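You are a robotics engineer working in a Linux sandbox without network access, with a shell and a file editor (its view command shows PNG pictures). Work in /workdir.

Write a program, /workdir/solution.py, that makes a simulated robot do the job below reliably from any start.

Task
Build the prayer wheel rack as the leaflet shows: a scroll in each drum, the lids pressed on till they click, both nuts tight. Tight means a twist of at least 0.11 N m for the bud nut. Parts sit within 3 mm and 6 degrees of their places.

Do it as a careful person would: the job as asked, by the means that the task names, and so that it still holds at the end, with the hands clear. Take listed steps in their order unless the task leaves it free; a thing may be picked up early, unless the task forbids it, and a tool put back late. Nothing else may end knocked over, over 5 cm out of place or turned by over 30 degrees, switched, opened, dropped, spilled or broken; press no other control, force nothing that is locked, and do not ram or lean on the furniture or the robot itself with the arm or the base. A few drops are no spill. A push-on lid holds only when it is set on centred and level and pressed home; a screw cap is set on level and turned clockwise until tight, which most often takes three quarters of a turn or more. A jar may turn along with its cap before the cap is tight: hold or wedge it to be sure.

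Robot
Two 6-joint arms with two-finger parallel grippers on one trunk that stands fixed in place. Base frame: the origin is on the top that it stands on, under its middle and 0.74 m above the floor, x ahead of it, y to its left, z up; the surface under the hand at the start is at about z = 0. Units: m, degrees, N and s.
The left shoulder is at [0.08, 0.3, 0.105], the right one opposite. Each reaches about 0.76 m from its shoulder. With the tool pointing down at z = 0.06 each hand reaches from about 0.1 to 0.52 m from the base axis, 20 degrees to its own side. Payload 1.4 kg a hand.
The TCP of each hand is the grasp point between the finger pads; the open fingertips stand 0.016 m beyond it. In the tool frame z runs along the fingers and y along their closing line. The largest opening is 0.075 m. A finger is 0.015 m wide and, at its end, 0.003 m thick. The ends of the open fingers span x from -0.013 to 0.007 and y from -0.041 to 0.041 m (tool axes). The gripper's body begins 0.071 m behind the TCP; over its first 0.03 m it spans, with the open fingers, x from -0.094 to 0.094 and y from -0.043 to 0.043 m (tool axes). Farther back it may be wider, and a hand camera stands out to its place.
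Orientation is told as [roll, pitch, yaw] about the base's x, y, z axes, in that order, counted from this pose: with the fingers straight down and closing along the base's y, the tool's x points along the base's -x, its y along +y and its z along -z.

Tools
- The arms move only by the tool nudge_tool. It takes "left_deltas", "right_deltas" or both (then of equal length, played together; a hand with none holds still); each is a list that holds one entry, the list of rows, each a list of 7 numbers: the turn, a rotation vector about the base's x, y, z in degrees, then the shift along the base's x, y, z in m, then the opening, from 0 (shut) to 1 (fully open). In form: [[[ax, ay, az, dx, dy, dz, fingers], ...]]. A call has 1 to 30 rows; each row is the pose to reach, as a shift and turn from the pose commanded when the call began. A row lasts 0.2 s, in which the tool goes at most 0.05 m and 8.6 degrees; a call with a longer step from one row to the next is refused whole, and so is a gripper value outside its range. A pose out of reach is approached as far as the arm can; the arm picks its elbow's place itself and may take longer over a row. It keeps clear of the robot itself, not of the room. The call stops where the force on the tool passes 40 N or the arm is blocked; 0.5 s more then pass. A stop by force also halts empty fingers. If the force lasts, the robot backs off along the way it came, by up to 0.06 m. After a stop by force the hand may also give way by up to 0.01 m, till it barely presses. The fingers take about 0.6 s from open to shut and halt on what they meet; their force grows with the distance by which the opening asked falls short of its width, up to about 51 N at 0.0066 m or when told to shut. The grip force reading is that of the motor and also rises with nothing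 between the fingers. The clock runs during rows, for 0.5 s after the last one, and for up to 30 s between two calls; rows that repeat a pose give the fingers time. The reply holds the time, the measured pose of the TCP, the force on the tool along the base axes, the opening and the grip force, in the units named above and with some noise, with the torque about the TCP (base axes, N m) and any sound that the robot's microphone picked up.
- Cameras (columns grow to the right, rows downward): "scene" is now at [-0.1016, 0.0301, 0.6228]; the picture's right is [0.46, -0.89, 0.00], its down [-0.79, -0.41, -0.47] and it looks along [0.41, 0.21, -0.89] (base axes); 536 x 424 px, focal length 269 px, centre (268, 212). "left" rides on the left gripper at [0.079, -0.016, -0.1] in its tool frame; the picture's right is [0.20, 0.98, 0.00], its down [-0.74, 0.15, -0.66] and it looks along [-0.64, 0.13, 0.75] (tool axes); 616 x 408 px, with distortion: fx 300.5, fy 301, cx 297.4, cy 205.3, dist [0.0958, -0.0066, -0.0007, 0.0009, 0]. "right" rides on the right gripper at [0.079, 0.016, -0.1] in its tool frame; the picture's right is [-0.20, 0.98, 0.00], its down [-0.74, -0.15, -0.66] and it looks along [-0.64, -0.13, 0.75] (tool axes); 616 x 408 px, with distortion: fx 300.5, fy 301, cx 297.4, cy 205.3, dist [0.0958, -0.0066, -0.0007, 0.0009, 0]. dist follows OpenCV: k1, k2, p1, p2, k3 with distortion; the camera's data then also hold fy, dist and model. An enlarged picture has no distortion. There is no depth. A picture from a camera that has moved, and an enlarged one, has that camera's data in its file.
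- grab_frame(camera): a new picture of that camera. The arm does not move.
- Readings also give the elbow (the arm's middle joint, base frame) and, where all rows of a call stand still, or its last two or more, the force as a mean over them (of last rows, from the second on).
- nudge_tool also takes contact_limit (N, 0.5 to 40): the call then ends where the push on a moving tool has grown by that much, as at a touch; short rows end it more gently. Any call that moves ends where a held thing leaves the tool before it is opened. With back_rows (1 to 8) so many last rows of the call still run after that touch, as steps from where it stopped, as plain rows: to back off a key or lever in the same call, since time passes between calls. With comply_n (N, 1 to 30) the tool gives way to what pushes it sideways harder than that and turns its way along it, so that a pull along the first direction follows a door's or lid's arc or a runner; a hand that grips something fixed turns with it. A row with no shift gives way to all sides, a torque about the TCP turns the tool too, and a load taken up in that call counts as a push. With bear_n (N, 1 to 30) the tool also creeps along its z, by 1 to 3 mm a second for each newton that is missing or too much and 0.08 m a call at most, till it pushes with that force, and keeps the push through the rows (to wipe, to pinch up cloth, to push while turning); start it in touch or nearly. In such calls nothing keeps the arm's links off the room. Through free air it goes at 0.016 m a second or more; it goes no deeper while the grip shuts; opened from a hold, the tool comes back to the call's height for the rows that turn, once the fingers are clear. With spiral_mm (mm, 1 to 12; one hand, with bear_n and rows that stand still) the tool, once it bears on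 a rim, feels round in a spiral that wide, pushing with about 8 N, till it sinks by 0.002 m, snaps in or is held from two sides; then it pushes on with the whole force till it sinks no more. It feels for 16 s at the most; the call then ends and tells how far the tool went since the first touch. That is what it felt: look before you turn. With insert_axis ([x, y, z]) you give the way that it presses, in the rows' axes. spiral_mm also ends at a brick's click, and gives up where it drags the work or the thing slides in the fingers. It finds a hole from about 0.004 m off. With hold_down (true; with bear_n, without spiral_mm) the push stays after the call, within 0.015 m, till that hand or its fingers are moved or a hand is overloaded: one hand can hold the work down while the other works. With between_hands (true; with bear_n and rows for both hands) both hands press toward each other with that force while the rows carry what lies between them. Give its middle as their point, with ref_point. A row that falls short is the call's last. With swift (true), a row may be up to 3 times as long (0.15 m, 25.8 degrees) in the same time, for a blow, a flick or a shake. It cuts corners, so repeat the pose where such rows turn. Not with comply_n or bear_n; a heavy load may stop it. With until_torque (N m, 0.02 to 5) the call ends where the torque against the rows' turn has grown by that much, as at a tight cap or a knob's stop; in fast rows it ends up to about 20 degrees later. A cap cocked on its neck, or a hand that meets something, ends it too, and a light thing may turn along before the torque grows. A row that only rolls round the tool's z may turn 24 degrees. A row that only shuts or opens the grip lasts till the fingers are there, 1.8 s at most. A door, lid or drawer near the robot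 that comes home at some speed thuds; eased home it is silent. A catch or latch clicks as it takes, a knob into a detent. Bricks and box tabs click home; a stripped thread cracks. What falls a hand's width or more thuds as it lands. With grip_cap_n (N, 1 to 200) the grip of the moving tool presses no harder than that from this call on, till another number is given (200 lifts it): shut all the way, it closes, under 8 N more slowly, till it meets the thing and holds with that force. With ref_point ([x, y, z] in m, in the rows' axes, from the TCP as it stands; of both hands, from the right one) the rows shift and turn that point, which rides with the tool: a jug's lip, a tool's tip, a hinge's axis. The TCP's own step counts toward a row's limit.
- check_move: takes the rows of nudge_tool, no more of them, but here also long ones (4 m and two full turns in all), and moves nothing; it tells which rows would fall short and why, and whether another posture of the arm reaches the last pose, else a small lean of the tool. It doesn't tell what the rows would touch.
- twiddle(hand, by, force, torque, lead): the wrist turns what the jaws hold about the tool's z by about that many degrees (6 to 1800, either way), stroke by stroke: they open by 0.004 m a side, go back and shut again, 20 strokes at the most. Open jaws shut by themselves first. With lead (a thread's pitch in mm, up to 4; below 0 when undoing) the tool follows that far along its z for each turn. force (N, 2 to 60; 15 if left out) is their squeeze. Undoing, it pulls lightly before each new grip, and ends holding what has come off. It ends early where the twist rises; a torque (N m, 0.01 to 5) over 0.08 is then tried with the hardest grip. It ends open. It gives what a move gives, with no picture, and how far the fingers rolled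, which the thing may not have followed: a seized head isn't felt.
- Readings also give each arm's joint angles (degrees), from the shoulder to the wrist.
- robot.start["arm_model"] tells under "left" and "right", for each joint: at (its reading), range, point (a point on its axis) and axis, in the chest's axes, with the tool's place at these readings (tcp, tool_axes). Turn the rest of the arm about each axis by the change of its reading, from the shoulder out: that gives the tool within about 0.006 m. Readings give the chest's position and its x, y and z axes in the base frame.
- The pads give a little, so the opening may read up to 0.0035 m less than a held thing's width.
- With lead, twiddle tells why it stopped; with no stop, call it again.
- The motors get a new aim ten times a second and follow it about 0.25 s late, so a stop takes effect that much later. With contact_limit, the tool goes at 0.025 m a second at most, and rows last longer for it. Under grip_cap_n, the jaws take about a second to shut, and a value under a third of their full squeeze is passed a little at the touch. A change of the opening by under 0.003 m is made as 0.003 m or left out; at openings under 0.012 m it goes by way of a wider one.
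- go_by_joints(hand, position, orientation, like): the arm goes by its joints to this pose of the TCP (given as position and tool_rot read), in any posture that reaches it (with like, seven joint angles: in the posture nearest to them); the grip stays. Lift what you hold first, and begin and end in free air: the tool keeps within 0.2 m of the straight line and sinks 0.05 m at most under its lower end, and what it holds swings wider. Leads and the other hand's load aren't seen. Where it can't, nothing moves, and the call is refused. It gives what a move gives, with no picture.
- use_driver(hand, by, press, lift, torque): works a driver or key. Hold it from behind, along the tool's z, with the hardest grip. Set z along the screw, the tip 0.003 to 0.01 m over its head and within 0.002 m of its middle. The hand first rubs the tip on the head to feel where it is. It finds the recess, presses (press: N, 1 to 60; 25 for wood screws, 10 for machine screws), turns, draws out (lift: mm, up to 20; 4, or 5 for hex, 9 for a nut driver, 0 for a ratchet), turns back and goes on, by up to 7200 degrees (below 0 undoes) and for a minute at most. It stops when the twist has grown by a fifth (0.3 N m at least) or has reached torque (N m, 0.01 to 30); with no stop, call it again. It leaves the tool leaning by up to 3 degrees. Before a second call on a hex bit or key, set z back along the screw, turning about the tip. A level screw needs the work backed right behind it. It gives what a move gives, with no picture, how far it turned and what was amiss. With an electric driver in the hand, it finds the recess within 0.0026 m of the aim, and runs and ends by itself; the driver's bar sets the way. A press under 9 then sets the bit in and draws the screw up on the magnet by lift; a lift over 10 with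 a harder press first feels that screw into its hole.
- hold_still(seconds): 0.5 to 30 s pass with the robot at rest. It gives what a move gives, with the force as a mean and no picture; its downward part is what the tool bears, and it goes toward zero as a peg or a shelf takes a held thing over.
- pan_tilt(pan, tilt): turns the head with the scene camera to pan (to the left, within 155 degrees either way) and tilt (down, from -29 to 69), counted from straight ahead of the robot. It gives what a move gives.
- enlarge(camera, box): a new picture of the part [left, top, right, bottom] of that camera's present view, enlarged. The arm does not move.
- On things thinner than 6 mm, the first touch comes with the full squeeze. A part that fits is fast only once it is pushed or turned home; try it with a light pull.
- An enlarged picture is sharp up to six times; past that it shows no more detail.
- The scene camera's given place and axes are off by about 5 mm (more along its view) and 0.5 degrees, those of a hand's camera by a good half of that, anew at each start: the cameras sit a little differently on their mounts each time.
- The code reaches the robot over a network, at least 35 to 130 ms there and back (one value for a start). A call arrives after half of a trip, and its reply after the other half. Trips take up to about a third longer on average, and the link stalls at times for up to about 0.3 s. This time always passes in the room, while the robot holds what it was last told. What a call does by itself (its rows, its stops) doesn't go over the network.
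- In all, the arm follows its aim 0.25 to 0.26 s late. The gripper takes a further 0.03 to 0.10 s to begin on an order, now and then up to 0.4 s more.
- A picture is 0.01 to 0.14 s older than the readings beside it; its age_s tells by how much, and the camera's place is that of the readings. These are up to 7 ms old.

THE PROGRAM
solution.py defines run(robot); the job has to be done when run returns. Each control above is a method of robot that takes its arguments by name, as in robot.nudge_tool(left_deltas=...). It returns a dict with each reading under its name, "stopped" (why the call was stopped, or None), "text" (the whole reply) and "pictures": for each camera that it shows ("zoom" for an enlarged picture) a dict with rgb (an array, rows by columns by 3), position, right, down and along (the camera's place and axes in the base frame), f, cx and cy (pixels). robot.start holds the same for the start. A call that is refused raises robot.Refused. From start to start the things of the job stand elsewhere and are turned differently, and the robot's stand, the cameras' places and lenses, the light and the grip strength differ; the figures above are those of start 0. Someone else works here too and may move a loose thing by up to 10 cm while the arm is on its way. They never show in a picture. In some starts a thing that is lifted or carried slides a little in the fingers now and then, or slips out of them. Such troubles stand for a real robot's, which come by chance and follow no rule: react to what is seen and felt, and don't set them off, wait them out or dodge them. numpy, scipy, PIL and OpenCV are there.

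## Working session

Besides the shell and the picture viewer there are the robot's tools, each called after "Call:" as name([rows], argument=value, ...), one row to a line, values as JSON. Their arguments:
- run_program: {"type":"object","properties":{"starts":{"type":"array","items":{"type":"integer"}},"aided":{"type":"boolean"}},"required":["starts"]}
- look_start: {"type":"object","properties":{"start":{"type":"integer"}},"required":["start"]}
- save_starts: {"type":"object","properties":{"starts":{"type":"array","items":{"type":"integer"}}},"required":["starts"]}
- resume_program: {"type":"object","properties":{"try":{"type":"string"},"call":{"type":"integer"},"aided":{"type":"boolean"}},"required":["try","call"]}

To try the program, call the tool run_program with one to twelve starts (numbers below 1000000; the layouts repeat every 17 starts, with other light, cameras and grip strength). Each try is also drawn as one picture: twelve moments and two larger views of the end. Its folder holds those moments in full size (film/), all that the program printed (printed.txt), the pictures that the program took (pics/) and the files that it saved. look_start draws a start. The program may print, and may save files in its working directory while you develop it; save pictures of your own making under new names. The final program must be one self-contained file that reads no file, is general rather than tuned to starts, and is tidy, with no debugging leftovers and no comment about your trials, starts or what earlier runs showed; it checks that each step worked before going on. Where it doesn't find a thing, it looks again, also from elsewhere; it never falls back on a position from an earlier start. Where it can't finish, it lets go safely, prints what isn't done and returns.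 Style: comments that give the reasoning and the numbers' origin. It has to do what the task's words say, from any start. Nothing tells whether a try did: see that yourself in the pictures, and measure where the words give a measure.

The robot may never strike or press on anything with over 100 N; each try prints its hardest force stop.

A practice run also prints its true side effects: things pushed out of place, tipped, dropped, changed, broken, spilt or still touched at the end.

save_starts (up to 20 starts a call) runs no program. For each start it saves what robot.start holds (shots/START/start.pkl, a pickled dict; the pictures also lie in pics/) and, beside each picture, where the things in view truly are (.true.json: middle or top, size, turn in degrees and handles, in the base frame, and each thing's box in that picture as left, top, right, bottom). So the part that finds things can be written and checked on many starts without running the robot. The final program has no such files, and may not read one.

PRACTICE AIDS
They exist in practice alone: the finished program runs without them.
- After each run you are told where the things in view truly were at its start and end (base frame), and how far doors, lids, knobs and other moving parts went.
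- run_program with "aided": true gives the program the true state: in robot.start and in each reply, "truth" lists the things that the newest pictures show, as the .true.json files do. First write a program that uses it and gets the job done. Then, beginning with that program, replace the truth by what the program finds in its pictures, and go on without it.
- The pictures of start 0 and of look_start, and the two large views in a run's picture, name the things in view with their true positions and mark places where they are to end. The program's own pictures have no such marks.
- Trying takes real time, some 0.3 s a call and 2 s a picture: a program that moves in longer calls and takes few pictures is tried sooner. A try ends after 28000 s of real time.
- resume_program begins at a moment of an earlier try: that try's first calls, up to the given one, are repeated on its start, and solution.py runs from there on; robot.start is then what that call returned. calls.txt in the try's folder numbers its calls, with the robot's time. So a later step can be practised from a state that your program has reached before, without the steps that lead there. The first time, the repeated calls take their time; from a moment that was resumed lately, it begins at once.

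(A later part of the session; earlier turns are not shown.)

```bash
cd /workdir && ls && wc -l src/*.py dev/*.py && cat src/a_geometry.py src/b_vision.py
```

```text
build.py
dev
fake
mont.py
pics
runs
shots
solution.py
src
start0
   136 src/a_geometry.py
   313 src/b_vision.py
   106 src/c_models.py
   240 src/d_arm.py
   283 src/e_world.py
   218 src/f_plan.py
   160 src/g_skills.py
    53 src/h_job.py
    24 dev/collect.py
    26 dev/dims.py
    93 dev/fake.py
    56 dev/hooks.py
    63 dev/kin.py
    39 dev/lib.py
    13 dev/t1.py
    12 dev/t10.py
    24 dev/t11.py
    38 dev/t12.py
    12 dev/t13.py
    38 dev/t14.py
    11 dev/t15.py
    40 dev/t16.py
    14 dev/t17.py
    11 dev/t18.py
    13 dev/t19.py
    20 dev/t2.py
    34 dev/t20.py
    16 dev/t21.py
    19 dev/t22.py
    14 dev/t23.py
    29 dev/t3.py
    39 dev/t4.py
    43 dev/t5.py
     7 dev/t6.py
    26 dev/t7.py
    32 dev/t8.py
    15 dev/t9.py
   170 dev/vis.py
  2500 total
import itertools

import cv2
import numpy as np
from scipy.spatial.transform import Rotation

inv, norm = np.linalg.inv, np.linalg.norm
MM = 1e-3
UP = np.array([0, 0, 1.0])


# ---------------------------------------------------------------------------------------------
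# Rigid motions. A pose is a 4 x 4 matrix; a small step is (rotation vector in rad, shift in m).
# ---------------------------------------------------------------------------------------------

def unit(v):
    return v / np.maximum(norm(v, axis=-1, keepdims=True), 1e-12)


def ramp(x, lo, hi):
    return np.clip((x - lo) / (hi - lo), 0, 1)


def shift(x=0.0, y=0.0, z=0.0):
    T = np.eye(4)
    T[:3, 3] = x, y, z
    return T


def turn(axis, degrees):
    """Rotation about axis 0, 1 or 2; an array of angles gives an array of poses."""
    a = np.radians(degrees)
    i, j = (axis + 1) % 3, (axis + 2) % 3
    T = np.zeros(np.shape(a) + (4, 4))
    T[..., axis, axis] = T[..., 3, 3] = 1
    T[..., i, i] = T[..., j, j] = np.cos(a)
    T[..., j, i] = np.sin(a)
    T[..., i, j] = -np.sin(a)
    return T


def step(d):
    T = shift(*d[3:])
    T[:3, :3] = Rotation.from_rotvec(d[:3]).as_matrix()
    return T


def gap(A, B):
    """The step, in A's axes, that leads from pose A to pose B."""
    T = inv(A) @ B
    return np.r_[Rotation.from_matrix(T[:3, :3]).as_rotvec(), T[:3, 3]]


def apply(T, P):
    return np.asarray(P, float) @ np.swapaxes(T[..., :3, :3], -1, -2) + (
        T[:3, 3] if T.ndim == 2 else T[..., None, :3, 3])


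def miss(T, goal, point):
    """The turn, and the shift of a point that rides with T, that lead to the goal; in the base's axes."""
    return np.r_[Rotation.from_matrix(goal[:3, :3] @ T[:3, :3].T).as_rotvec(), apply(goal, point) - apply(T, point)]


def spread(degrees, mm):
    """Covariance of a step, from standard deviations (one number or one per axis)."""
    return np.diag(np.r_[np.radians(degrees) * np.ones(3), np.multiply(mm, MM) * np.ones(3)] ** 2)


def heading(v):
    return np.degrees(np.arctan2(v[..., 1], v[..., 0]))


# ---------------------------------------------------------------------------------------------
# Arm kinematics. The lengths are those of robot.start["arm_model"]. Joints, in degrees: base,
# shoulder, elbow, wrist pitch, wrist yaw, roll, with the same signs for both arms.
# ---------------------------------------------------------------------------------------------

SIDE = {"left": 1, "right": -1}
SHOULDER, UPPER_ARM, FOREARM, ELBOW_BEND, WRIST = 0.02, 0.264, 0.25224, 13.76, 0.074
ROLL_TO_TCP = shift(0.044, 0, 0.1662)
DOWN = turn(1, 180)  # the tool at orientation [0, 0, 0]
LIMITS = np.array([[-148, -88, 14, -88, -88, -118], [148, 118, 175, 88, 88, 118]])


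def base_of(hand):
    return np.array([0.06, 0.3 * SIDE[hand], 0.105])


def links(hand, q):
    """Poses of shoulder, elbow, wrist pitch, wrist yaw and TCP; q may be an array of postures."""
    q = np.asarray(q, float).T
    shoulder = shift(*base_of(hand)) @ turn(2, q[0]) @ shift(x=SHOULDER) @ turn(1, q[1])
    elbow = shoulder @ shift(z=UPPER_ARM) @ turn(1, q[2] - ELBOW_BEND)
    pitch = elbow @ shift(z=FOREARM) @ turn(1, q[3] + ELBOW_BEND - 180)
    yaw = pitch @ shift(z=-WRIST) @ turn(0, q[4])
    return shoulder, elbow, pitch, yaw, yaw @ turn(2, q[5]) @ DOWN @ ROLL_TO_TCP


def forward(hand, q):
    return links(hand, q)[-1]


def jacobian(hand, q):
    """The TCP's turn and shift (base axes) per radian of each joint; q may be an array of postures."""
    shoulder, elbow, pitch, yaw, tool = links(hand, q)
    joints = ((shift(*base_of(hand)) + 0 * tool, 2), (shoulder, 1), (elbow, 1), (pitch, 1), (yaw, 0), (yaw, 2))
    return np.stack([np.concatenate([T[..., :3, k], np.cross(T[..., :3, k], (tool - T)[..., :3, 3])], -1)
                     for T, k in joints], -1)


def inverse(hand, T):
    """The posture (elbow up) for a TCP pose or an array of them; NaN where out of reach."""
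    T = T @ inv(ROLL_TO_TCP) @ DOWN
    c = T[..., :3, 3] - base_of(hand)
    base = heading(c)
    M = turn(2, -base) @ T
    pitch = np.arctan2(M[..., 0, 2], M[..., 2, 2])
    r = np.hypot(c[..., 0], c[..., 1]) + WRIST * np.sin(pitch) - SHOULDER
    z = c[..., 2] + WRIST * np.cos(pitch)
    cosine = (r * r + z * z - UPPER_ARM ** 2 - FOREARM ** 2) / (2 * UPPER_ARM * FOREARM)
    bend = np.arccos(np.where(np.abs(cosine) <= 1, cosine, np.nan))
    lift = np.arctan2(r, z) - np.arctan2(FOREARM * np.sin(bend), UPPER_ARM + FOREARM * np.cos(bend))
    lift, elbow = np.degrees(lift), np.degrees(bend) + ELBOW_BEND
    return np.stack([base, lift, elbow, np.degrees(pitch) + 180 - lift - elbow,
                     np.degrees(np.arcsin(np.clip(-M[..., 1, 2], -1, 1))),
                     np.degrees(np.arctan2(M[..., 1, 0], M[..., 1, 1]))], -1)


def room_in_joints(q):
    """Degrees left to the nearest joint limit; below 0 for a posture that can't be taken."""
    return np.nan_to_num(np.minimum(q - LIMITS[0], LIMITS[1] - q).min(-1), nan=-99)


def pointing(yaw, tilt):
    """Tool orientation with a level closing line, the fingers tilted from plumb toward yaw."""
    return turn(2, yaw) @ turn(1, -np.asarray(tilt)) @ DOWN


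# ---------------------------------------------------------------------------------------------
# Pictures, and shapes whose outlines are fitted to them
# ---------------------------------------------------------------------------------------------

def sample(image, uv):
    """Bilinear samples of an image at an array of pixel positions."""
    flat = uv.reshape(-1, 2).astype(np.float32)
    if not len(flat):
        return np.zeros(uv.shape[:-1] + image.shape[2:])
    rows = np.pad(flat, ((0, -len(flat) % 1024), (0, 0))).reshape(-1, 1024, 2)
    out = cv2.remap(image, rows, None, cv2.INTER_LINEAR, borderMode=cv2.BORDER_REPLICATE)
    return out.reshape(-1, *image.shape[2:])[:len(flat)].reshape(uv.shape[:-1] + image.shape[2:])


class View:
    """A picture with its lens, and maps (0 to 1) of where it shows which material."""

    def __init__(self, picture):
        self.picture = picture  #DEV
        self.rgb = cv2.GaussianBlur(picture["rgb"].astype(np.float32), (0, 0), 0.6)
        self.size = np.array(self.rgb.shape[1::-1])
        self.f = np.array([picture["f"], picture.get("fy", picture["f"])])
        self.centre = np.array([picture["cx"], picture["cy"]]) - 0.5  # as an index, not a corner
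        self.dist = np.array(picture.get("dist", np.zeros(5)), float)
        self.told = shift(*picture["position"])
        axes = np.array([picture["right"], picture["down"], picture["along"]]).T
        self.told[:3, :3] = Rotation.from_matrix(axes).as_matrix()
        # Ratios of the channels don't depend on the brightness. With u = log R/G, v = log G/B
        # the table is at (0.26, 0.38) give or take 0.06, grey and white near (0.05, 0.05), brass
        # and paper at v > 0.9, copper at u > 0.6, and lacquer, even with a sheen, at u > v + 0.2.
        log = np.log(self.rgb + 4)
        u, v = log[..., 0] - log[..., 1], log[..., 1] - log[..., 2]
        gold = ramp(v, 0.55, 0.9)
        self.warmth, self.blocked = u + v, np.zeros_like(u)
        self.maps = {"gold": gold,
                     "copper": np.maximum(gold, ramp(u, 0.4, 0.62) * ramp(v, 0.25, 0.45)),
                     "red": ramp(u - v, 0.03, 0.22) * ramp(u, 0.08, 0.18),
                     "black": ramp(self.rgb[..., 0], 110, 70) * ramp(u + v, 0.75, 0.5),
                     "wood": ((np.abs(u - 0.28) < 0.17) & (np.abs(v - 0.42) < 0.2)).astype(np.float32)}

    def project(self, P):
        """Pixels of points given in the camera's axes."""
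        depth = np.maximum(P[..., 2], 1e-3)
        x, y = P[..., 0] / depth, P[..., 1] / depth
        k1, k2, p1, p2, _ = self.dist
        r2 = np.minimum(x * x + y * y, 4)
        k = 1 + r2 * (k1 + k2 * r2)
        return np.stack([x * k + 2 * p1 * x * y + p2 * (r2 + 2 * x * x),
                         y * k + p1 * (r2 + 2 * y * y) + 2 * p2 * x * y], -1) * self.f + self.centre

    def on_level(self, camera, uv, z):
        """Where the ray of a pixel meets the level z, or None."""
        plain = np.reshape((uv - self.centre) / self.f, (1, 1, 2))
        ray = camera[:3, :3] @ np.r_[cv2.undistortPoints(plain, np.eye(3), self.dist).ravel(), 1]
        return camera[:3, 3] + ray * (z - camera[2, 3]) / ray[2] if ray[2] < -0.1 else None

    def inside(self, uv, margin=2):
        return ((uv > margin) & (uv < self.size - 1 - margin)).all(-1)

    def shows(self, uv):
        return self.inside(uv) & (sample(self.blocked, uv) < 0.5)


# Each shape gives its outline as seen from an eye (points, and the outward normals of the planes
# of sight through them), and tells which points it hides from that eye. Shapes are given in mm.

class Box:
    def __init__(self, centre, size, colour="red", bevel=1.6):
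        self.centre, self.half = np.multiply(centre, MM), np.multiply(size, MM / 2)
        self.colour, self.bevel = colour, bevel * MM

    def outline(self, eye):
        e, core, P, N = eye - self.centre, self.half - self.bevel, [], []
        for k, a, b in itertools.product(range(3), (-1, 1), (-1, 1)):
            i, j = (k + 1) % 3, (k + 2) % 3
            if (e[i] * a > self.half[i]) != (e[j] * b > self.half[j]):
                count = max(2, round(self.half[k] / (2.5 * MM)))
                Q = np.zeros((count, 3))
                Q[:, k] = ((np.arange(count) + 0.5) / count * 2 - 1) * (core[k] - MM)
                Q[:, i], Q[:, j] = a * core[i], b * core[j]
                n = unit(np.cross(np.eye(3)[k], Q - e))
                N.append(n * np.sign(n[:, i] * a + n[:, j] * b)[:, None])
                P.append(self.centre + Q + self.bevel * N[-1])
        return np.vstack(P + [np.zeros((0, 3))]), np.vstack(N + [np.zeros((0, 3))])

    def hides(self, eye, P, grow):
        d = eye - P + 1e-12
        a, b = (self.centre - self.half - grow - P) / d, (self.centre + self.half + grow - P) / d
        near, far = np.minimum(a, b).max(1), np.maximum(a, b).min(1)
        return (far > near) & (far > 0) & (near < 1)

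    def distance(self, P):
        d = np.abs(P - self.centre) - self.half
        return norm(np.maximum(d, 0), axis=-1) + np.minimum(d.max(-1), 0)


class Turned:
    """A convex body of revolution; the profile lists (radius, height) from the bottom up."""

    def __init__(self, profile, colour, x=0, pitch=2):
        self.r, self.z = np.transpose(profile) * MM
        self.centre, self.colour, self.pitch = np.array([x * MM, 0, 0]), colour, pitch * MM

    def outline(self, eye):
        e, r, z = eye - self.centre, self.r, self.z
        # Each face (bottom, the bands, top) is seen up to some angle round from the eye's side.
        # A band ends there in a straight edge; a corner ring shows between two such angles.
        n = np.vstack([[0, -1], unit(np.c_[np.diff(z), -np.diff(r)]), [0, 1]])
        cosine = (n[:, 0] * np.r_[r[0], r] - n[:, 1] * (e[2] - np.r_[z[0], z])) / np.maximum(
            n[:, 0] * norm(e[:2]), 1e-9)
        end, rows = np.arccos(np.clip(cosine, -1, 1)), []  # angle, radius, height, tangent
        for k in range(len(r)):
            count = round(abs(end[k + 1] - end[k]) * r[k] / self.pitch)
            rows += [(end[k] + (end[k + 1] - end[k]) * (i + 0.5) / count, r[k], z[k], 0, 1, 0)
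                     for i in range(count)]
            if k + 1 < len(r) and abs(cosine[k + 1]) < 1:
                dr, dz = r[k + 1] - r[k], z[k + 1] - z[k]
                count = round(np.hypot(dr, dz) / self.pitch)
                rows += [(end[k + 1], r[k] + dr * (i + 0.5) / count, z[k] + dz * (i + 0.5) / count,
                          dr, 0, dz) for i in range(count)]
        rows = np.reshape(rows, (-1, 6))
        rows = np.vstack([rows, rows * [-1, 1, 1, 1, 1, 1]])
        a = np.arctan2(e[1], e[0]) + rows[:, 0]
        out = np.c_[np.cos(a), np.sin(a), 0 * a]
        Q = rows[:, 1:2] * out + rows[:, 2:3] * UP
        N = unit(np.cross(rows[:, 3:4] * out + rows[:, 4:5] * np.cross(UP, out) + rows[:, 5:] * UP, Q - e))
        return self.centre + Q, N * np.sign(((Q - z.mean() * UP) * N).sum(1))[:, None]

    def beyond(self, P):
        """How far points lie outside the profile, to the side (negative inside)."""
        return np.hypot(P[..., 0] - self.centre[0], P[..., 1]) - np.interp(P[..., 2], self.z, self.r)

    def hides(self, eye, P, grow):
        p, d = P - self.centre, eye - P + 1e-12
        a, b = (d[:, :2] ** 2).sum(1), (p[:, :2] * d[:, :2]).sum(1)
        root = np.sqrt(np.maximum(b * b - a * ((p[:, :2] ** 2).sum(1) - (self.r.max() + grow) ** 2), 0))
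        low, high = (self.z[0] - grow - p[:, 2]) / d[:, 2], (self.z[-1] + grow - p[:, 2]) / d[:, 2]
        near = np.maximum(np.maximum((-b - root) / a, np.minimum(low, high)), 0)
        far = np.minimum(np.minimum((-b + root) / a, np.maximum(low, high)), 1)
        t = near[:, None] + (far - near)[:, None] * np.linspace(0.03, 0.97, 7)
        return (far > near) & (self.beyond(P[:, None] + t[..., None] * d[:, None]) < grow).any(1)

    def distance(self, P):
        d = np.stack([self.beyond(P), np.maximum(self.z[0] - P[..., 2], P[..., 2] - self.z[-1])], -1)
        return norm(np.maximum(d, 0), axis=-1) + np.minimum(d.max(-1), 0)


class Ring:
    """A circle that shows as a plain edge from above (facing 1) or from below (facing -1)."""
    colour = "plain"

    def __init__(self, r, z, x=0, facing=1):
        self.r, self.centre, self.facing = r * MM, np.array([x, 0, z]) * MM, facing

    def outline(self, eye):
        count = max(12, round(np.pi * self.r / MM)) * int((eye - self.centre)[2] * self.facing > 0)
        a = np.linspace(0, 2 * np.pi, count, endpoint=False)
        out = np.c_[np.cos(a), np.sin(a), 0 * a]
        Q = self.centre + self.r * out
        N = unit(np.cross(np.cross(UP, out), Q - eye))
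        return Q, N * np.sign((N * out).sum(1))[:, None]

    def hides(self, eye, P, grow):
        return np.zeros(len(P), bool)

    def distance(self, P):
        return np.ones(P.shape[:-1])


class Wedge:
    """A length of one finger between two sections, each (z, x back, x front, y inside, y outside)."""

    def __init__(self, sections, width, side, colour):
        self.corners = np.array([[(back, inner, z), (front, inner, z), (front, outer, z), (back, outer, z)]
                                 for z, back, front, inner, outer in sections]) * MM
        self.corners[..., 1] = side * (self.corners[..., 1] + width / 2)
        a, b = self.corners
        self.middle, self.colour = self.corners.mean((0, 1)), colour
        normals = np.vstack([unit(np.cross(np.roll(a, -1, 0) - a, b - a)), UP, UP])
        points = np.vstack([a, a[0], b[0]])
        self.normals = normals * np.sign(((points - self.middle) * normals).sum(1))[:, None]
        self.levels = (self.normals * points).sum(1)

    def outline(self, eye):
        seen, (a, b) = self.normals @ eye > self.levels, self.corners
        lines = [(a[k], b[k]) for k in range(4) if seen[k] != seen[k - 1 if k else 3]]
        lines += [(a[k], a[(k + 1) % 4]) for k in range(4) if seen[k] != seen[4] and a[0, 2] > 0.015]
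        P, N = [np.zeros((0, 3))], [np.zeros((0, 3))]
        for start, end in lines:
            count = max(2, round(norm(end - start) / (1.5 * MM)))
            P.append(start + (end - start) * ((np.arange(count) + 0.5) / count)[:, None])
            n = unit(np.cross(end - start, P[-1] - eye))
            N.append(n * np.sign(((P[-1] - self.middle) * n).sum(1))[:, None])
        return np.vstack(P), np.vstack(N)

    def hides(self, eye, P, grow):
        rate = (eye - P) @ self.normals.T + 1e-12
        t = (self.levels + grow - P @ self.normals.T) / rate
        near, far = np.where(rate < 0, t, 0).max(1), np.where(rate > 0, t, 1).min(1)
        return far > np.maximum(near, 0)


def outline(shapes, T, others=()):
    """Visible outline points, normals and materials of a model that stands at T before the camera.
    others lists what may hide it, as (pose before the camera, shapes)."""
    eye = inv(T)[:3, 3]
    pieces = [(i, *shape.outline(eye)) for i, shape in enumerate(shapes) if shape.colour]
    P, N = np.vstack([p[1] for p in pieces]), np.vstack([p[2] for p in pieces])
    owner = np.concatenate([np.full(len(p[1]), p[0]) for p in pieces])
    C = np.array([shapes[i].colour for i in owner], str)
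    before, keep = P + unit(eye - P) * 2 * MM, np.ones(len(P), bool)
    behind = P + 0.5 * (P - eye) + 1.2 * MM * N  # an edge doesn't show against its own material
    for i, shape in enumerate(shapes):
        alike = (C == shape.colour) & (shape.colour in ("red", "copper", "gold"))
        keep &= (owner == i) | ~shape.hides(eye, np.where(alike[:, None], behind, before), 0.2 * MM)
    for pose, screen in others:
        far_eye, far_points = inv(pose)[:3, 3], apply(inv(pose) @ T, before)
        for shape in screen:
            keep &= ~shape.hides(far_eye, far_points, 0.6 * MM)
    return P[keep], N[keep], C[keep]


def in_pixels(view, T, P, N):
    """Outline points in the picture: pixels, normals, pixels per step of the model, and if in view."""
    points, normals, tiny = apply(T, P), N @ T[:3, :3].T, 1e-5
    uv = view.project(points)
    along = unit(view.project(points + tiny * np.cross(normals, unit(points))) - uv)
    n = np.c_[along[:, 1], -along[:, 0]]
    rate = ((view.project(points + tiny * normals) - uv) * n).sum(1)[:, None] / tiny
    return uv, n * np.sign(rate), np.c_[np.cross(P, N), N] * np.abs(rate), (points[:, 2] > 0.02) & view.shows(uv)


def search(view, shapes, T, cov, others=(), seed=0, rounds=6, count=400):
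    """Coarse pose (model to camera): an annealed random search, within the covariance cov, for the
    outline that has the model's material on its inner side and not on its outer side."""
    rng, root, colour = np.random.default_rng(seed), np.linalg.cholesky(cov), shapes[0].colour
    X = np.zeros((1, 6))
    for level in range(rounds):
        best, width = T @ step(root @ X[0]), 0.5 ** level
        P, N, C = outline(shapes, best, others if level > 1 else ())
        pick = np.flatnonzero(C == colour)
        pick = pick[::max(1, len(pick) // 120)]
        uv, n, J, shown = in_pixels(view, best, P[pick], N[pick])
        if shown.sum() < 5:
            break
        doubt = np.sqrt(np.median(((J[shown] @ root) ** 2).sum(1))) * width
        blur = max(1.0, min(0.3 * doubt, 0.2 * np.ptp(uv[shown], axis=0).min()))
        if doubt < 0.7:
            break
        image = cv2.GaussianBlur(view.maps[colour], (0, 0), 0.7 * blur)
        X = np.vstack([X, X[rng.integers(len(X), size=count)] + rng.normal(size=(count, 6)) * width])
        D = X @ root.T
        R = T[:3, :3] @ Rotation.from_rotvec(D[:, :3]).as_matrix()
        U = view.project(P[pick] @ R.transpose(0, 2, 1) + apply(T, D[:, 3:])[:, None])
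        contrast = (sample(image, U - 1.3 * blur * n) - sample(image, U + 1.3 * blur * n)) * view.inside(U, 0)
        score = contrast.sum(1) / max(shown.sum(), 0.3 * len(pick)) - 0.004 * (X ** 2).sum(1)
        X = X[np.argsort(-score)[:count // (20 if level < rounds // 2 else 60)]]
    return T @ step(root @ X[0])


def edges(view, uv, n, C, reach):
    """The four likeliest edges along each normal: their offsets in pixels and their weights."""
    d = np.arange(-reach - 3, reach + 3.01, 0.5)
    line, across = uv[:, None] + d[:, None] * n[:, None], np.c_[-n[:, 1], n[:, 0]][:, None]
    rgb = sum(sample(view.rgb, line + k * across) for k in (-1.2, 0, 1.2)) / 3
    change, light = norm(rgb[:, 8:-4] - rgb[:, 4:-8], axis=2), rgb.mean(2) + 25
    inner, outer, fits = light[:, 2:-10], light[:, 10:-2], np.ones(change.shape)
    contrast = change / np.sqrt(inner * outer)
    for colour in set(C):
        k = C == colour
        if colour in view.maps:  # that material inside, and best another one outside
            m = sample(view.maps[colour], line[k])
            fits[k] = 0.25 * m[:, 1:-11] + 0.75 * np.clip(m[:, 1:-11] - m[:, 11:-1], -0.3, 1)
        elif colour == "steel":  # greyer than what lies behind it
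            m = sample(view.warmth, line[k])
            fits[k] = ramp(m[:, 10:-2] - m[:, 2:-10], -0.02, 0.12)
    weight = np.maximum(fits, 0) * contrast / (contrast + 0.12) * view.inside(line[:, 6:-6], 1)
    before, here, after = change[:, :-2], change[:, 1:-1], change[:, 2:]
    weight = weight[:, 1:-1] * ((here >= before) & (here > after))
    offset = d[7:-7] + 0.25 * (before - after) / np.minimum(before - 2 * here + after, -1e-6)
    offset += (0.4 * (outer - inner) / (outer + inner))[:, 1:-1]  # blur lets the light side grow
    best = np.argsort(-weight, 1)[:, :4]
    return np.take_along_axis(offset, best, 1), np.take_along_axis(weight, best, 1)


def fit(view, shapes, T, prior, cov, others=()):
    """Fine pose from the edges near the outline at T, weighed against the pose prior (covariance
    cov). Returns the pose, its covariance, the share of the outline found and its point count."""
    W, reaches = inv(cov), [7, 4, 3]
    for _ in range(9):
        reach = reaches[0]
        P, N, C = outline(shapes, T, others)
        uv, n, J, shown = in_pixels(view, T, P, N)
        if shown.sum() < 8:
            return T, cov, 0.0, 0
        offset, weight = edges(view, uv[shown], n[shown], C[shown], reach)
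        J, x, off_prior = J[shown], np.zeros(6), gap(prior, T)
        for sigma in np.geomspace(0.45 * reach, max(0.5, 0.15 * reach), 6):
            w = weight * np.exp(-0.5 * ((offset - (J @ x)[:, None]) / sigma) ** 2)
            w /= w.sum(1, keepdims=True) + 0.08
            found = w.sum(1)
            # Neighbouring points err alike, so each counts as twice as noisy as it is.
            H = J.T @ (J * found[:, None]) / (2 * sigma) ** 2 + W
            x = np.linalg.solve(H, J.T @ (w * offset).sum(1) / (2 * sigma) ** 2 - W @ off_prior)
        T = T @ step(x)
        if np.abs(J @ x).max() < 0.3 * reach:  # settled at this reach
            reaches.pop(0)
            if not reaches:
                break
    fit.last = dict(P=P[shown], M=N[shown], C=C[shown], J=J, w=found, res=(w * offset).sum(1) / np.maximum(found, 1e-9) - J @ x)  #DEV
    return T, inv(H), found.mean(), len(found)
```

```bash
cd /workdir && cat src/c_models.py src/d_arm.py
```

```text
# ---------------------------------------------------------------------------------------------
# The things of the job and the robot's body, in mm. The sizes were measured by fitting these very
# shapes to close pictures. A model's origin is the middle of its underside.
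# ---------------------------------------------------------------------------------------------

SPINDLES, STUDS = (-76, 0, 76), (-128, 128)
SPINDLE_TOP, STUD_TOP = 118.5, 131.7

SHAPES = {
    "stand": [Box((0, 0, 13.25), (290, 84, 26.5))]
    + [Box((x, 0, 67.25), (22, 22, 81.5)) for x in STUDS]
    + [Turned([(2.9, 108), (2.9, 130.2), (1.8, STUD_TOP)], "steel", x) for x in STUDS]
    + [Turned([(2.5, 26.5), (2.5, 115.6), (0.8, SPINDLE_TOP)], "steel", x, pitch=3) for x in SPINDLES],
    "bush": [Turned([(10, 0), (10, 9)], "gold", pitch=1.2), Ring(4, 9)],
    "drum": [Turned([(26, 40.5), (26, 44.5), (24.8, 48)], "copper"),
             Turned([(24.8, 0), (26, 3.5), (26, 7.5)], "copper"),
             Turned([(24.8, 7.5), (24.8, 40.5)], "copper"), Ring(22.7, 48)],
    "scroll": [Turned([(18, 0), (19, 1), (19, 35.6), (17.7, 36.9)], "gold"), Ring(3.4, 35)],
    "lid": [Turned([(26, 6.2), (26, 9), (8.6, 14)], "gold"),
            Turned([(8.6, 14), (8.6, 25), (7.6, 26)], "plain", pitch=1.5), Ring(2.85, 26)],
    "rail": [Box((0, 0, 7.5), (290, 30, 15), bevel=1.2)] + [Ring(3.6, 15, x) for x in SPINDLES + STUDS],
    "nut": [Turned([(10, 0), (12.6, 2.9), (12.7, 12.2), (5.2, 21.5), (0.9, 27)], "gold", pitch=1.5)],
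}


class Kind:
    """How one kind of part is held and where it goes. Lengths are given in mm, the grip in N."""

    def __init__(self, name, places, seat, height, width, low, pad, grip):
        self.name, self.places, self.grip = name, places, grip
        self.seat, self.height = seat * MM, height * MM  # its underside on the stand; its height
        self.width, self.low = width * MM, low * MM  # width where it is held; fingertips' height
        self.pad = np.array([pad[0], 0, pad[1]]) * MM  # the point of the pads that meets its axis
        self.tip = (STUD_TOP if places == STUDS or name == "rail" else SPINDLE_TOP) * MM


# In the leaflet's order. Drum and scroll are held high, so that they hang plumb and the scroll can
# be let well into its drum; a lid is held by its knob.
KINDS = {kind.name: kind for kind in (
    Kind("bush", SPINDLES, 26.5, 9, 20, 1.5, (-1, 11), 20),
    Kind("drum", SPINDLES, 35.5, 48, 52, 27, (-5, 5), 20),
    Kind("scroll", SPINDLES, 38.5, 37, 38, 24, (-2, 10), 12),
    Kind("lid", SPINDLES, 77.3, 26, 17, 15.5, (-1, 11), 30),
    Kind("rail", (0,), 108, 15, 30, 3, (-2, 10), 45),
    Kind("nut", STUDS, 123, 27, 25.5, 3, (-1, 11), 25))}

OPEN = 0.075
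FINGER = [(15.5, -5.4, 5.5, 0, 2.8), (2.5, -17.5, 5.6, 0, 5.0), (-11.6, -30.1, 5.6, 0.85, 7.55),
          (-40.5, -56.7, 5.5, 2.7, 19.8), (-62, -85, 5.5, 3.5, 29)]


def finger_shapes(width):
    wedges = [Wedge(FINGER[i:i + 2], width, side, "black" if i < 3 else None)
              for side in (-1, 1) for i in range(4)]
    return wedges + [Box((-38, 0, -80), (106, 70 + width / MM, 40), None)]


def chain(start, end, radius, count):
    """Balls (x, y, z, radius) along a line."""
    return np.c_[np.linspace(start, end, count), np.full(count, radius)]


def hand_balls(hand, width):
    """The hand as balls in tool axes. Their radii include a margin that grows away from the tips."""
    balls, table = [], np.array(FINGER)[::-1]
    for z in (15.5, 9, 2.5, -4, -11.6, -19, -26, -33, -40.5, -51, -62):
        back, front, _, thick = (np.interp(z, table[:, 0], table[:, k]) for k in range(1, 5))
        for side in (-1, 1):
            y = side * (width / 2 / MM + thick / 2)
            inset = min(thick / 2, (front - back) / 4)
            balls.append(chain((back + inset, y, z), (front - inset, y, z), thick / 2 + 0.5,
                               2 + int((front - back) / max(thick, 9))))
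    balls += [chain((x, -36, -84), (x, 36, -84), 17, 5) for x in (-84, -64, -44, -24, -4)]
    balls += [chain((-44, 0, -120), (-44, 0, -165), 38, 3), chain((15, 0, -125), (65, 0, -115), 12, 4),
              [(89, -16 * SIDE[hand], -111, 25)]]  # motor, the camera's stalk, the camera
    return np.vstack(balls) * MM


def part_balls(name):
    if name == "rail":
        return np.vstack([chain((-138, y, 7.5), (138, y, 7.5), 8.5, 15) for y in (-7, 7)]) * MM
    kind = KINDS[name]
    r = 0.026 if name == "lid" else kind.width / 2
    return np.array([(r * np.cos(a), r * np.sin(a), z, MM) for a in np.radians(range(0, 360, 45))
                     for z in (0, min(kind.height, r))] + [(0, 0, 0, MM)])


FOOT_PLATES = [Box((60, y, 6), (74, 202, 12)) for y in (-300, 300)]
# The arms' columns, and the head's post, which leans back from its foot at the origin.
FIXED_BALLS = np.vstack([chain((60, y, 25), (70, y, 105), 50, 3) for y in (-300, 300)]
                        + [chain((0, 0, 50), (-120, 0, 440), 27, 14), [(0, 0, 0, 55)]]) * MM


def link_balls(hand, q):
    """Balls for the upper arm (the first six), forearm and wrist; q may be an array of postures."""
    shoulder, elbow, pitch, yaw, tool = links(hand, q)
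    pieces = [(shoulder, chain((0, 0, 45), (0, 0, 264), 44, 6)), (elbow, chain((-55, 0, 14), (-40, 0, 75), 48, 2)),
              (elbow, chain((-32, 0, 120), (0, 0, 252), 38, 4)), (yaw, chain((0, 0, 0), (0, 0, 0), 40, 1))]
    return np.concatenate([carried(T, balls * MM) for T, balls in pieces], -2)


def carried(T, balls):
    points = apply(T, balls[:, :3])
    return np.concatenate([points, np.broadcast_to(balls[:, 3:], points.shape[:-1] + (1,))], -1)


# ---------------------------------------------------------------------------------------------
# What is known only roughly: joint zeros, camera mounts and the things' poses share one Kalman
# filter, so that every picture improves both the things' places and the arm that took it.
# ---------------------------------------------------------------------------------------------

class Setback(Exception):
    """A step didn't work out; the job looks again and tries anew."""


class Belief:
    def __init__(self):
        self.x, self.P = np.zeros(0), np.zeros((0, 0))

    def add(self, cov):
        slot = len(self.x) + np.arange(len(cov))
        self.x, self.P = np.pad(self.x, (0, len(cov))), np.pad(self.P, (0, len(cov)))
        self.loosen(slot, cov)
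        return slot

    def loosen(self, slot, cov, keep=1.0):
        """Keep that share of what is known about these numbers, and add new doubt."""
        keep = keep * np.ones(len(slot))
        self.x[slot] *= keep
        self.P[slot] *= keep[:, None]
        self.P[:, slot] *= keep
        self.P[np.ix_(slot, slot)] += cov

    def predict(self, pose, slots):
        """For a function that gives a pose: its value, its slope and its covariance."""
        T, J, tiny = pose(), np.zeros((6, len(self.x))), 1e-5
        for i in np.unique(slots):
            self.x[i] += tiny
            J[:, i] = gap(T, pose()) / tiny
            self.x[i] -= tiny
        return T, J, J @ self.P @ J.T + spread(0.03, 0.1)

    def learn(self, pose, J, before, T, after):
        """Take in that this pose, expected with covariance before, is T with covariance after."""
        gain = self.P @ J.T @ inv(before)
        for _ in range(3):  # repeated, since the first errors are too large for one linear step
            self.x += gain @ gap(pose(), T)
        self.P -= gain @ (before - after) @ gain.T
        self.P = (self.P + self.P.T) / 2


def on_table(mm, degrees=0.1):
    """Covariance of something that stands flat, its place and heading known that well."""
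    return spread((0.1, 0.1, degrees), (mm, mm, 0.15))


class Thing:
    """A rigid thing whose pose is given in that of its carrier: the table, the stand or an arm."""

    def __init__(self, belief, name, pose, cov):
        self.belief, self.name, self.shapes = belief, name, SHAPES[name]
        self.kind, self.size = KINDS.get(name), 0.16 if name in ("stand", "rail") else 0.045
        self.carrier, self.anchor, self.slot = None, pose, belief.add(cov)

    def local(self):
        return self.anchor @ step(self.belief.x[self.slot])

    def pose(self):
        return self.carrier.pose() @ self.local() if self.carrier else self.local()

    def slots(self):
        return np.r_[self.slot, self.carrier.slots()] if self.carrier else self.slot

    def put(self, carrier, local, cov):
        self.carrier, self.anchor = carrier, local
        self.belief.loosen(self.slot, cov, keep=0)


# Friction lets each joint trail its command by about this many degrees (measured by reversing).
LAG = np.array([0.4, 0.75, 1.1, 1.1, 0.9, 0.9])
# What an arm's readings leave out, as standard deviations (from pictures of a known thing in many
# postures). Fixed: the joints' zeros (degrees), their sag (degrees per metre of lever) and a shift
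# of the tool (m). Changing as the arm moves: the joints' play (degrees) and a further drift (m).
ZERO, SAG, OFFSET = np.array([1.5, 2.5, 3, 4, 3, 3]), np.full(4, 4.0), np.full(3, 0.03)
PLAY, DRIFT = np.array([0.22, 0.12, 0.12, 0.2, 0.25, 0.3]), np.full(3, 0.002)


class Arm:
    """One arm. Postures q are motor readings; poses are where the tool is believed to be truly."""

    def __init__(self, rig, hand):
        self.rig, self.belief, self.hand = rig, rig.belief, hand
        # The fingertips are read to some millimetres in front of the arm, whatever the joints' errors.
        front = inverse(hand, shift(0.35, 0.3 * SIDE[hand], 0.1) @ DOWN)
        cov = np.diag(np.r_[ZERO, SAG, OFFSET, PLAY, DRIFT] ** 2)
        H = jacobian(hand, front)[3:] @ np.radians(self.effects(front))
        self.unknown = cov - cov @ H.T @ inv(H @ cov @ H.T + np.eye(3) * 0.007 ** 2) @ H @ cov
        self.slot = self.belief.add(self.unknown)
        self.mount = self.belief.add(spread(0.35, (2.5, 2.5, 4)))
        self.q, self.load, self.opening, self.lag = None, None, 1.0, np.array([-LAG, LAG])
        self.take(rig.robot.start)
        self.command, self.told = self.q.copy(), self.reading
        self.lens = inv(self.reading) @ View(rig.robot.start["pictures"][hand]).told

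    def take(self, reply):
        """Take over the readings of a reply."""
        j, side = reply[self.hand + "_joint angles"], SIDE[self.hand]
        q = np.array([-side * j[0], j[1], j[3], j[4], side * (j[5] - 90), side * j[6]])
        self.reading = shift(*reply[self.hand + "_position"])
        self.reading[:3, :3] = Rotation.from_euler(
            "xyz", reply[self.hand + "_tool_rot"], degrees=True).as_matrix() @ DOWN[:3, :3]
        finer = inverse(self.hand, self.reading)  # the pose is told more finely than the angles
        q = finer if np.abs(finer - q).max() < 0.4 else q
        if self.q is not None and np.abs(q - self.q).max() > 0.12:
            moved = np.abs(q - self.q)
            keep = np.exp(-np.r_[moved / 10, np.full(3, (norm(moved) / 50) ** 1.5)])
            fresh = np.r_[PLAY, DRIFT] ** 2 * (1 - keep ** 2) + np.r_[np.minimum(moved, 0.6 * PLAY), 0, 0, 0] ** 2
            self.belief.loosen(self.slot[-9:], np.diag(fresh), keep)
        self.q, self.here, self.width = q, self.effects(q), reply[self.hand + "_gripper_width"]

    def effects(self, q):
        """How many degrees each joint truly differs from its reading, per unit of each unknown."""
        frames, J = links(self.hand, q), jacobian(self.hand, q)
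        points, Jt = [T[..., :3, 3] for T in frames], np.swapaxes(J, -1, -2)
        levers = np.stack([(np.cross(UP, np.mean(points[i + 1:], 0) - points[i]) * Jt[..., i + 1, :3]).sum(-1)
                           for i in range(4)], -1)
        shifts = np.degrees(np.linalg.solve(Jt @ J + np.eye(6) * 0.03 ** 2, Jt[..., 3:]))
        own = np.broadcast_to(np.eye(6), J.shape)
        return np.concatenate([own, own[..., 1:5] * levers[..., None, :], shifts, own, shifts], -1)

    def true(self, q):
        return q + self.effects(q) @ self.belief.x[self.slot]

    def pose(self):
        return forward(self.hand, self.q + self.here @ self.belief.x[self.slot])

    def slots(self):
        return self.slot

    def balls(self):
        return np.vstack([link_balls(self.hand, self.true(self.q)),
                          carried(self.pose(), hand_balls(self.hand, self.width))])

    def posture(self, T):
        """The readings at which the tool truly is at T (or at each of an array of poses)."""
        wanted = inverse(self.hand, T)
        fine = np.isfinite(wanted).all(-1)
        q = wanted[fine]
        for _ in range(5 if len(q) else 0):
            q = q + wanted[fine] - self.true(q)
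        wanted[fine] = q
        return wanted

    def rows(self, commands):
        poses = forward(self.hand, commands)
        turns = Rotation.from_matrix(poses[:, :3, :3] @ self.told[:3, :3].T).as_rotvec(degrees=True)
        return [np.c_[turns, poses[:, :3, 3] - self.told[:3, 3], np.full(len(poses), self.opening)].tolist()]

    def spaced(self, postures, stride=0.047, degrees=8.2, start=None):
        """The postures, with as many between them as keep each row within these steps."""
        out = [self.command if start is None else start]
        for q in postures:
            for count in itertools.count(1):
                way = np.linspace(out[-1], q, count + 1)
                T = forward(self.hand, way)
                turned = Rotation.from_matrix(T[1:, :3, :3] @ T[:-1, :3, :3].transpose(0, 2, 1)).magnitude()
                if norm(np.diff(T[:, :3, 3], axis=0), axis=1).max() <= stride and turned.max() <= np.radians(degrees):
                    break
            out += list(way[1:])
        return np.array(out[1:])

    def send(self, commands, **options):
        """Give joint commands as rows. Raises a Setback where the robot ends the call early."""
        commands = self.spaced(np.clip(commands, LIMITS[0] + 0.3, LIMITS[1] - 0.3))
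        for part in np.array_split(commands, (len(commands) + 29) // 30):
            reply = self.rig.call("nudge_tool", **{self.hand + "_deltas": self.rows(part)}, **options)
            self.command, self.told = part[-1], forward(self.hand, part[-1])
            DEV.cmds.append((DEV.calls, self.hand, self.q, self.command))  #DEV
            if reply["stopped"]:
                self.command, self.told = self.q.copy(), self.reading
                raise Setback(f"the {self.hand} arm stopped: {reply['stopped']}")
        return reply

    def follow(self, path, free=True, **options):
        """Pass through postures. Each joint's command leads by its friction lag, so that it arrives."""
        path = np.vstack([self.q, path])
        if not np.isfinite(path).all():
            raise Setback("a pose is out of reach")
        lead, commands, way, true = self.command - self.q, [], np.zeros(6), self.true(path)
        for i in range(1, len(path)):
            ahead = true[i:] - true[i - 1]
            far = np.abs(ahead) > 0.12  # a joint with less to go is better left where it sticks
            first = np.sign(ahead[far.argmax(0), range(6)]) * far.any(0)
            lead = np.where(first > 0, self.lag[1], np.where(first < 0, self.lag[0], lead))
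            way = np.where(first != 0, first, way)
            commands.append(path[i] + lead - np.where(way != 0, 0, true[i] - true[0]))
        reply = self.send(commands + commands[-1:], **options)
        lag = self.command - self.q
        log("follow", self.hand, "miss", self.q - path[-1], "mm", (self.reading - forward(self.hand, path[-1]))[:3, 3] / MM, "way", way)  #DEV
        if free:  # the lag changes with posture and load: learn it from each move through free air
            if np.abs(lag).max() > 4:
                self.command, self.told = self.q.copy(), self.reading
                raise Setback(f"the {self.hand} arm fell short")
            last = true[-1] - true[max(len(true) - 4, 0)]
            for j in np.flatnonzero((last * way > 0.6) & (np.abs(lag - way * LAG) < 1.3)):
                self.lag[int(way[j] > 0), j] += 0.5 * (lag[j] - self.lag[int(way[j] > 0), j])
        return reply

    def line(self, goal, stride=0.012, **options):
        """Take the tool straight to a pose, by that far a row."""
        start = self.pose()
        d = gap(start, goal)
        count = int(max(norm(d[3:]) / stride, norm(d[:3]) / (3 * stride))) + 1
        return self.follow(self.posture(np.array([start @ step(d * t) for t in np.linspace(0, 1, count + 1)[1:]])),
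                           **options)

    def swing(self, postures):
        """Go through postures by the joints, easing off at the end so as not to overshoot."""
        path = self.spaced(postures, 0.04, 7.5, self.q)
        last = np.vstack([self.q, path])[-2]
        self.follow(np.vstack([path[:-1], last + 0.7 * (path[-1] - last), path[-1]]))

    def trim(self, goal, point, weights):
        """Make a small correction, judged at a point of the tool and weighted by (turn, shift) about
        the base's axes. Every joint that is moved misses by a little, so the fewest that do are."""
        true = self.true(self.q)
        wanted, *others = (weights * miss(forward(self.hand, true + e), goal, point) for e in 0.1 * np.eye(7, 6, -1))
        J = (wanted - np.array(others)).T / 0.1
        options = []
        for used in itertools.product((0, 1), repeat=6):
            dq = np.linalg.lstsq(J * used, wanted, rcond=1e-6)[0]
            doubt = np.where(dq * (self.command - self.q) > 0, 0.13, 0.22) * used
            options.append((norm(wanted - J @ dq) ** 2 + norm(J * doubt) ** 2, dq * used))
        dq = min(options, key=lambda option: option[0])[1]
        lead = np.where(dq > 0, np.maximum(self.lag[1], self.command - self.q),
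                        np.minimum(self.lag[0], self.command - self.q))
        before = self.q  #DEV
        self.send([np.where(np.abs(dq) > 0.02, self.q + dq + lead, self.command)] * 2)
        log("trim", self.hand, "asked", dq, "got", self.q - before)  #DEV

    def set_fingers(self, width, force=None):
        """Open to a width, or with a width of 0 grip with that force."""
        self.opening = min(width / OPEN, 1.0)
        self.send([self.command], **({"grip_cap_n": force} if force else {}))
```

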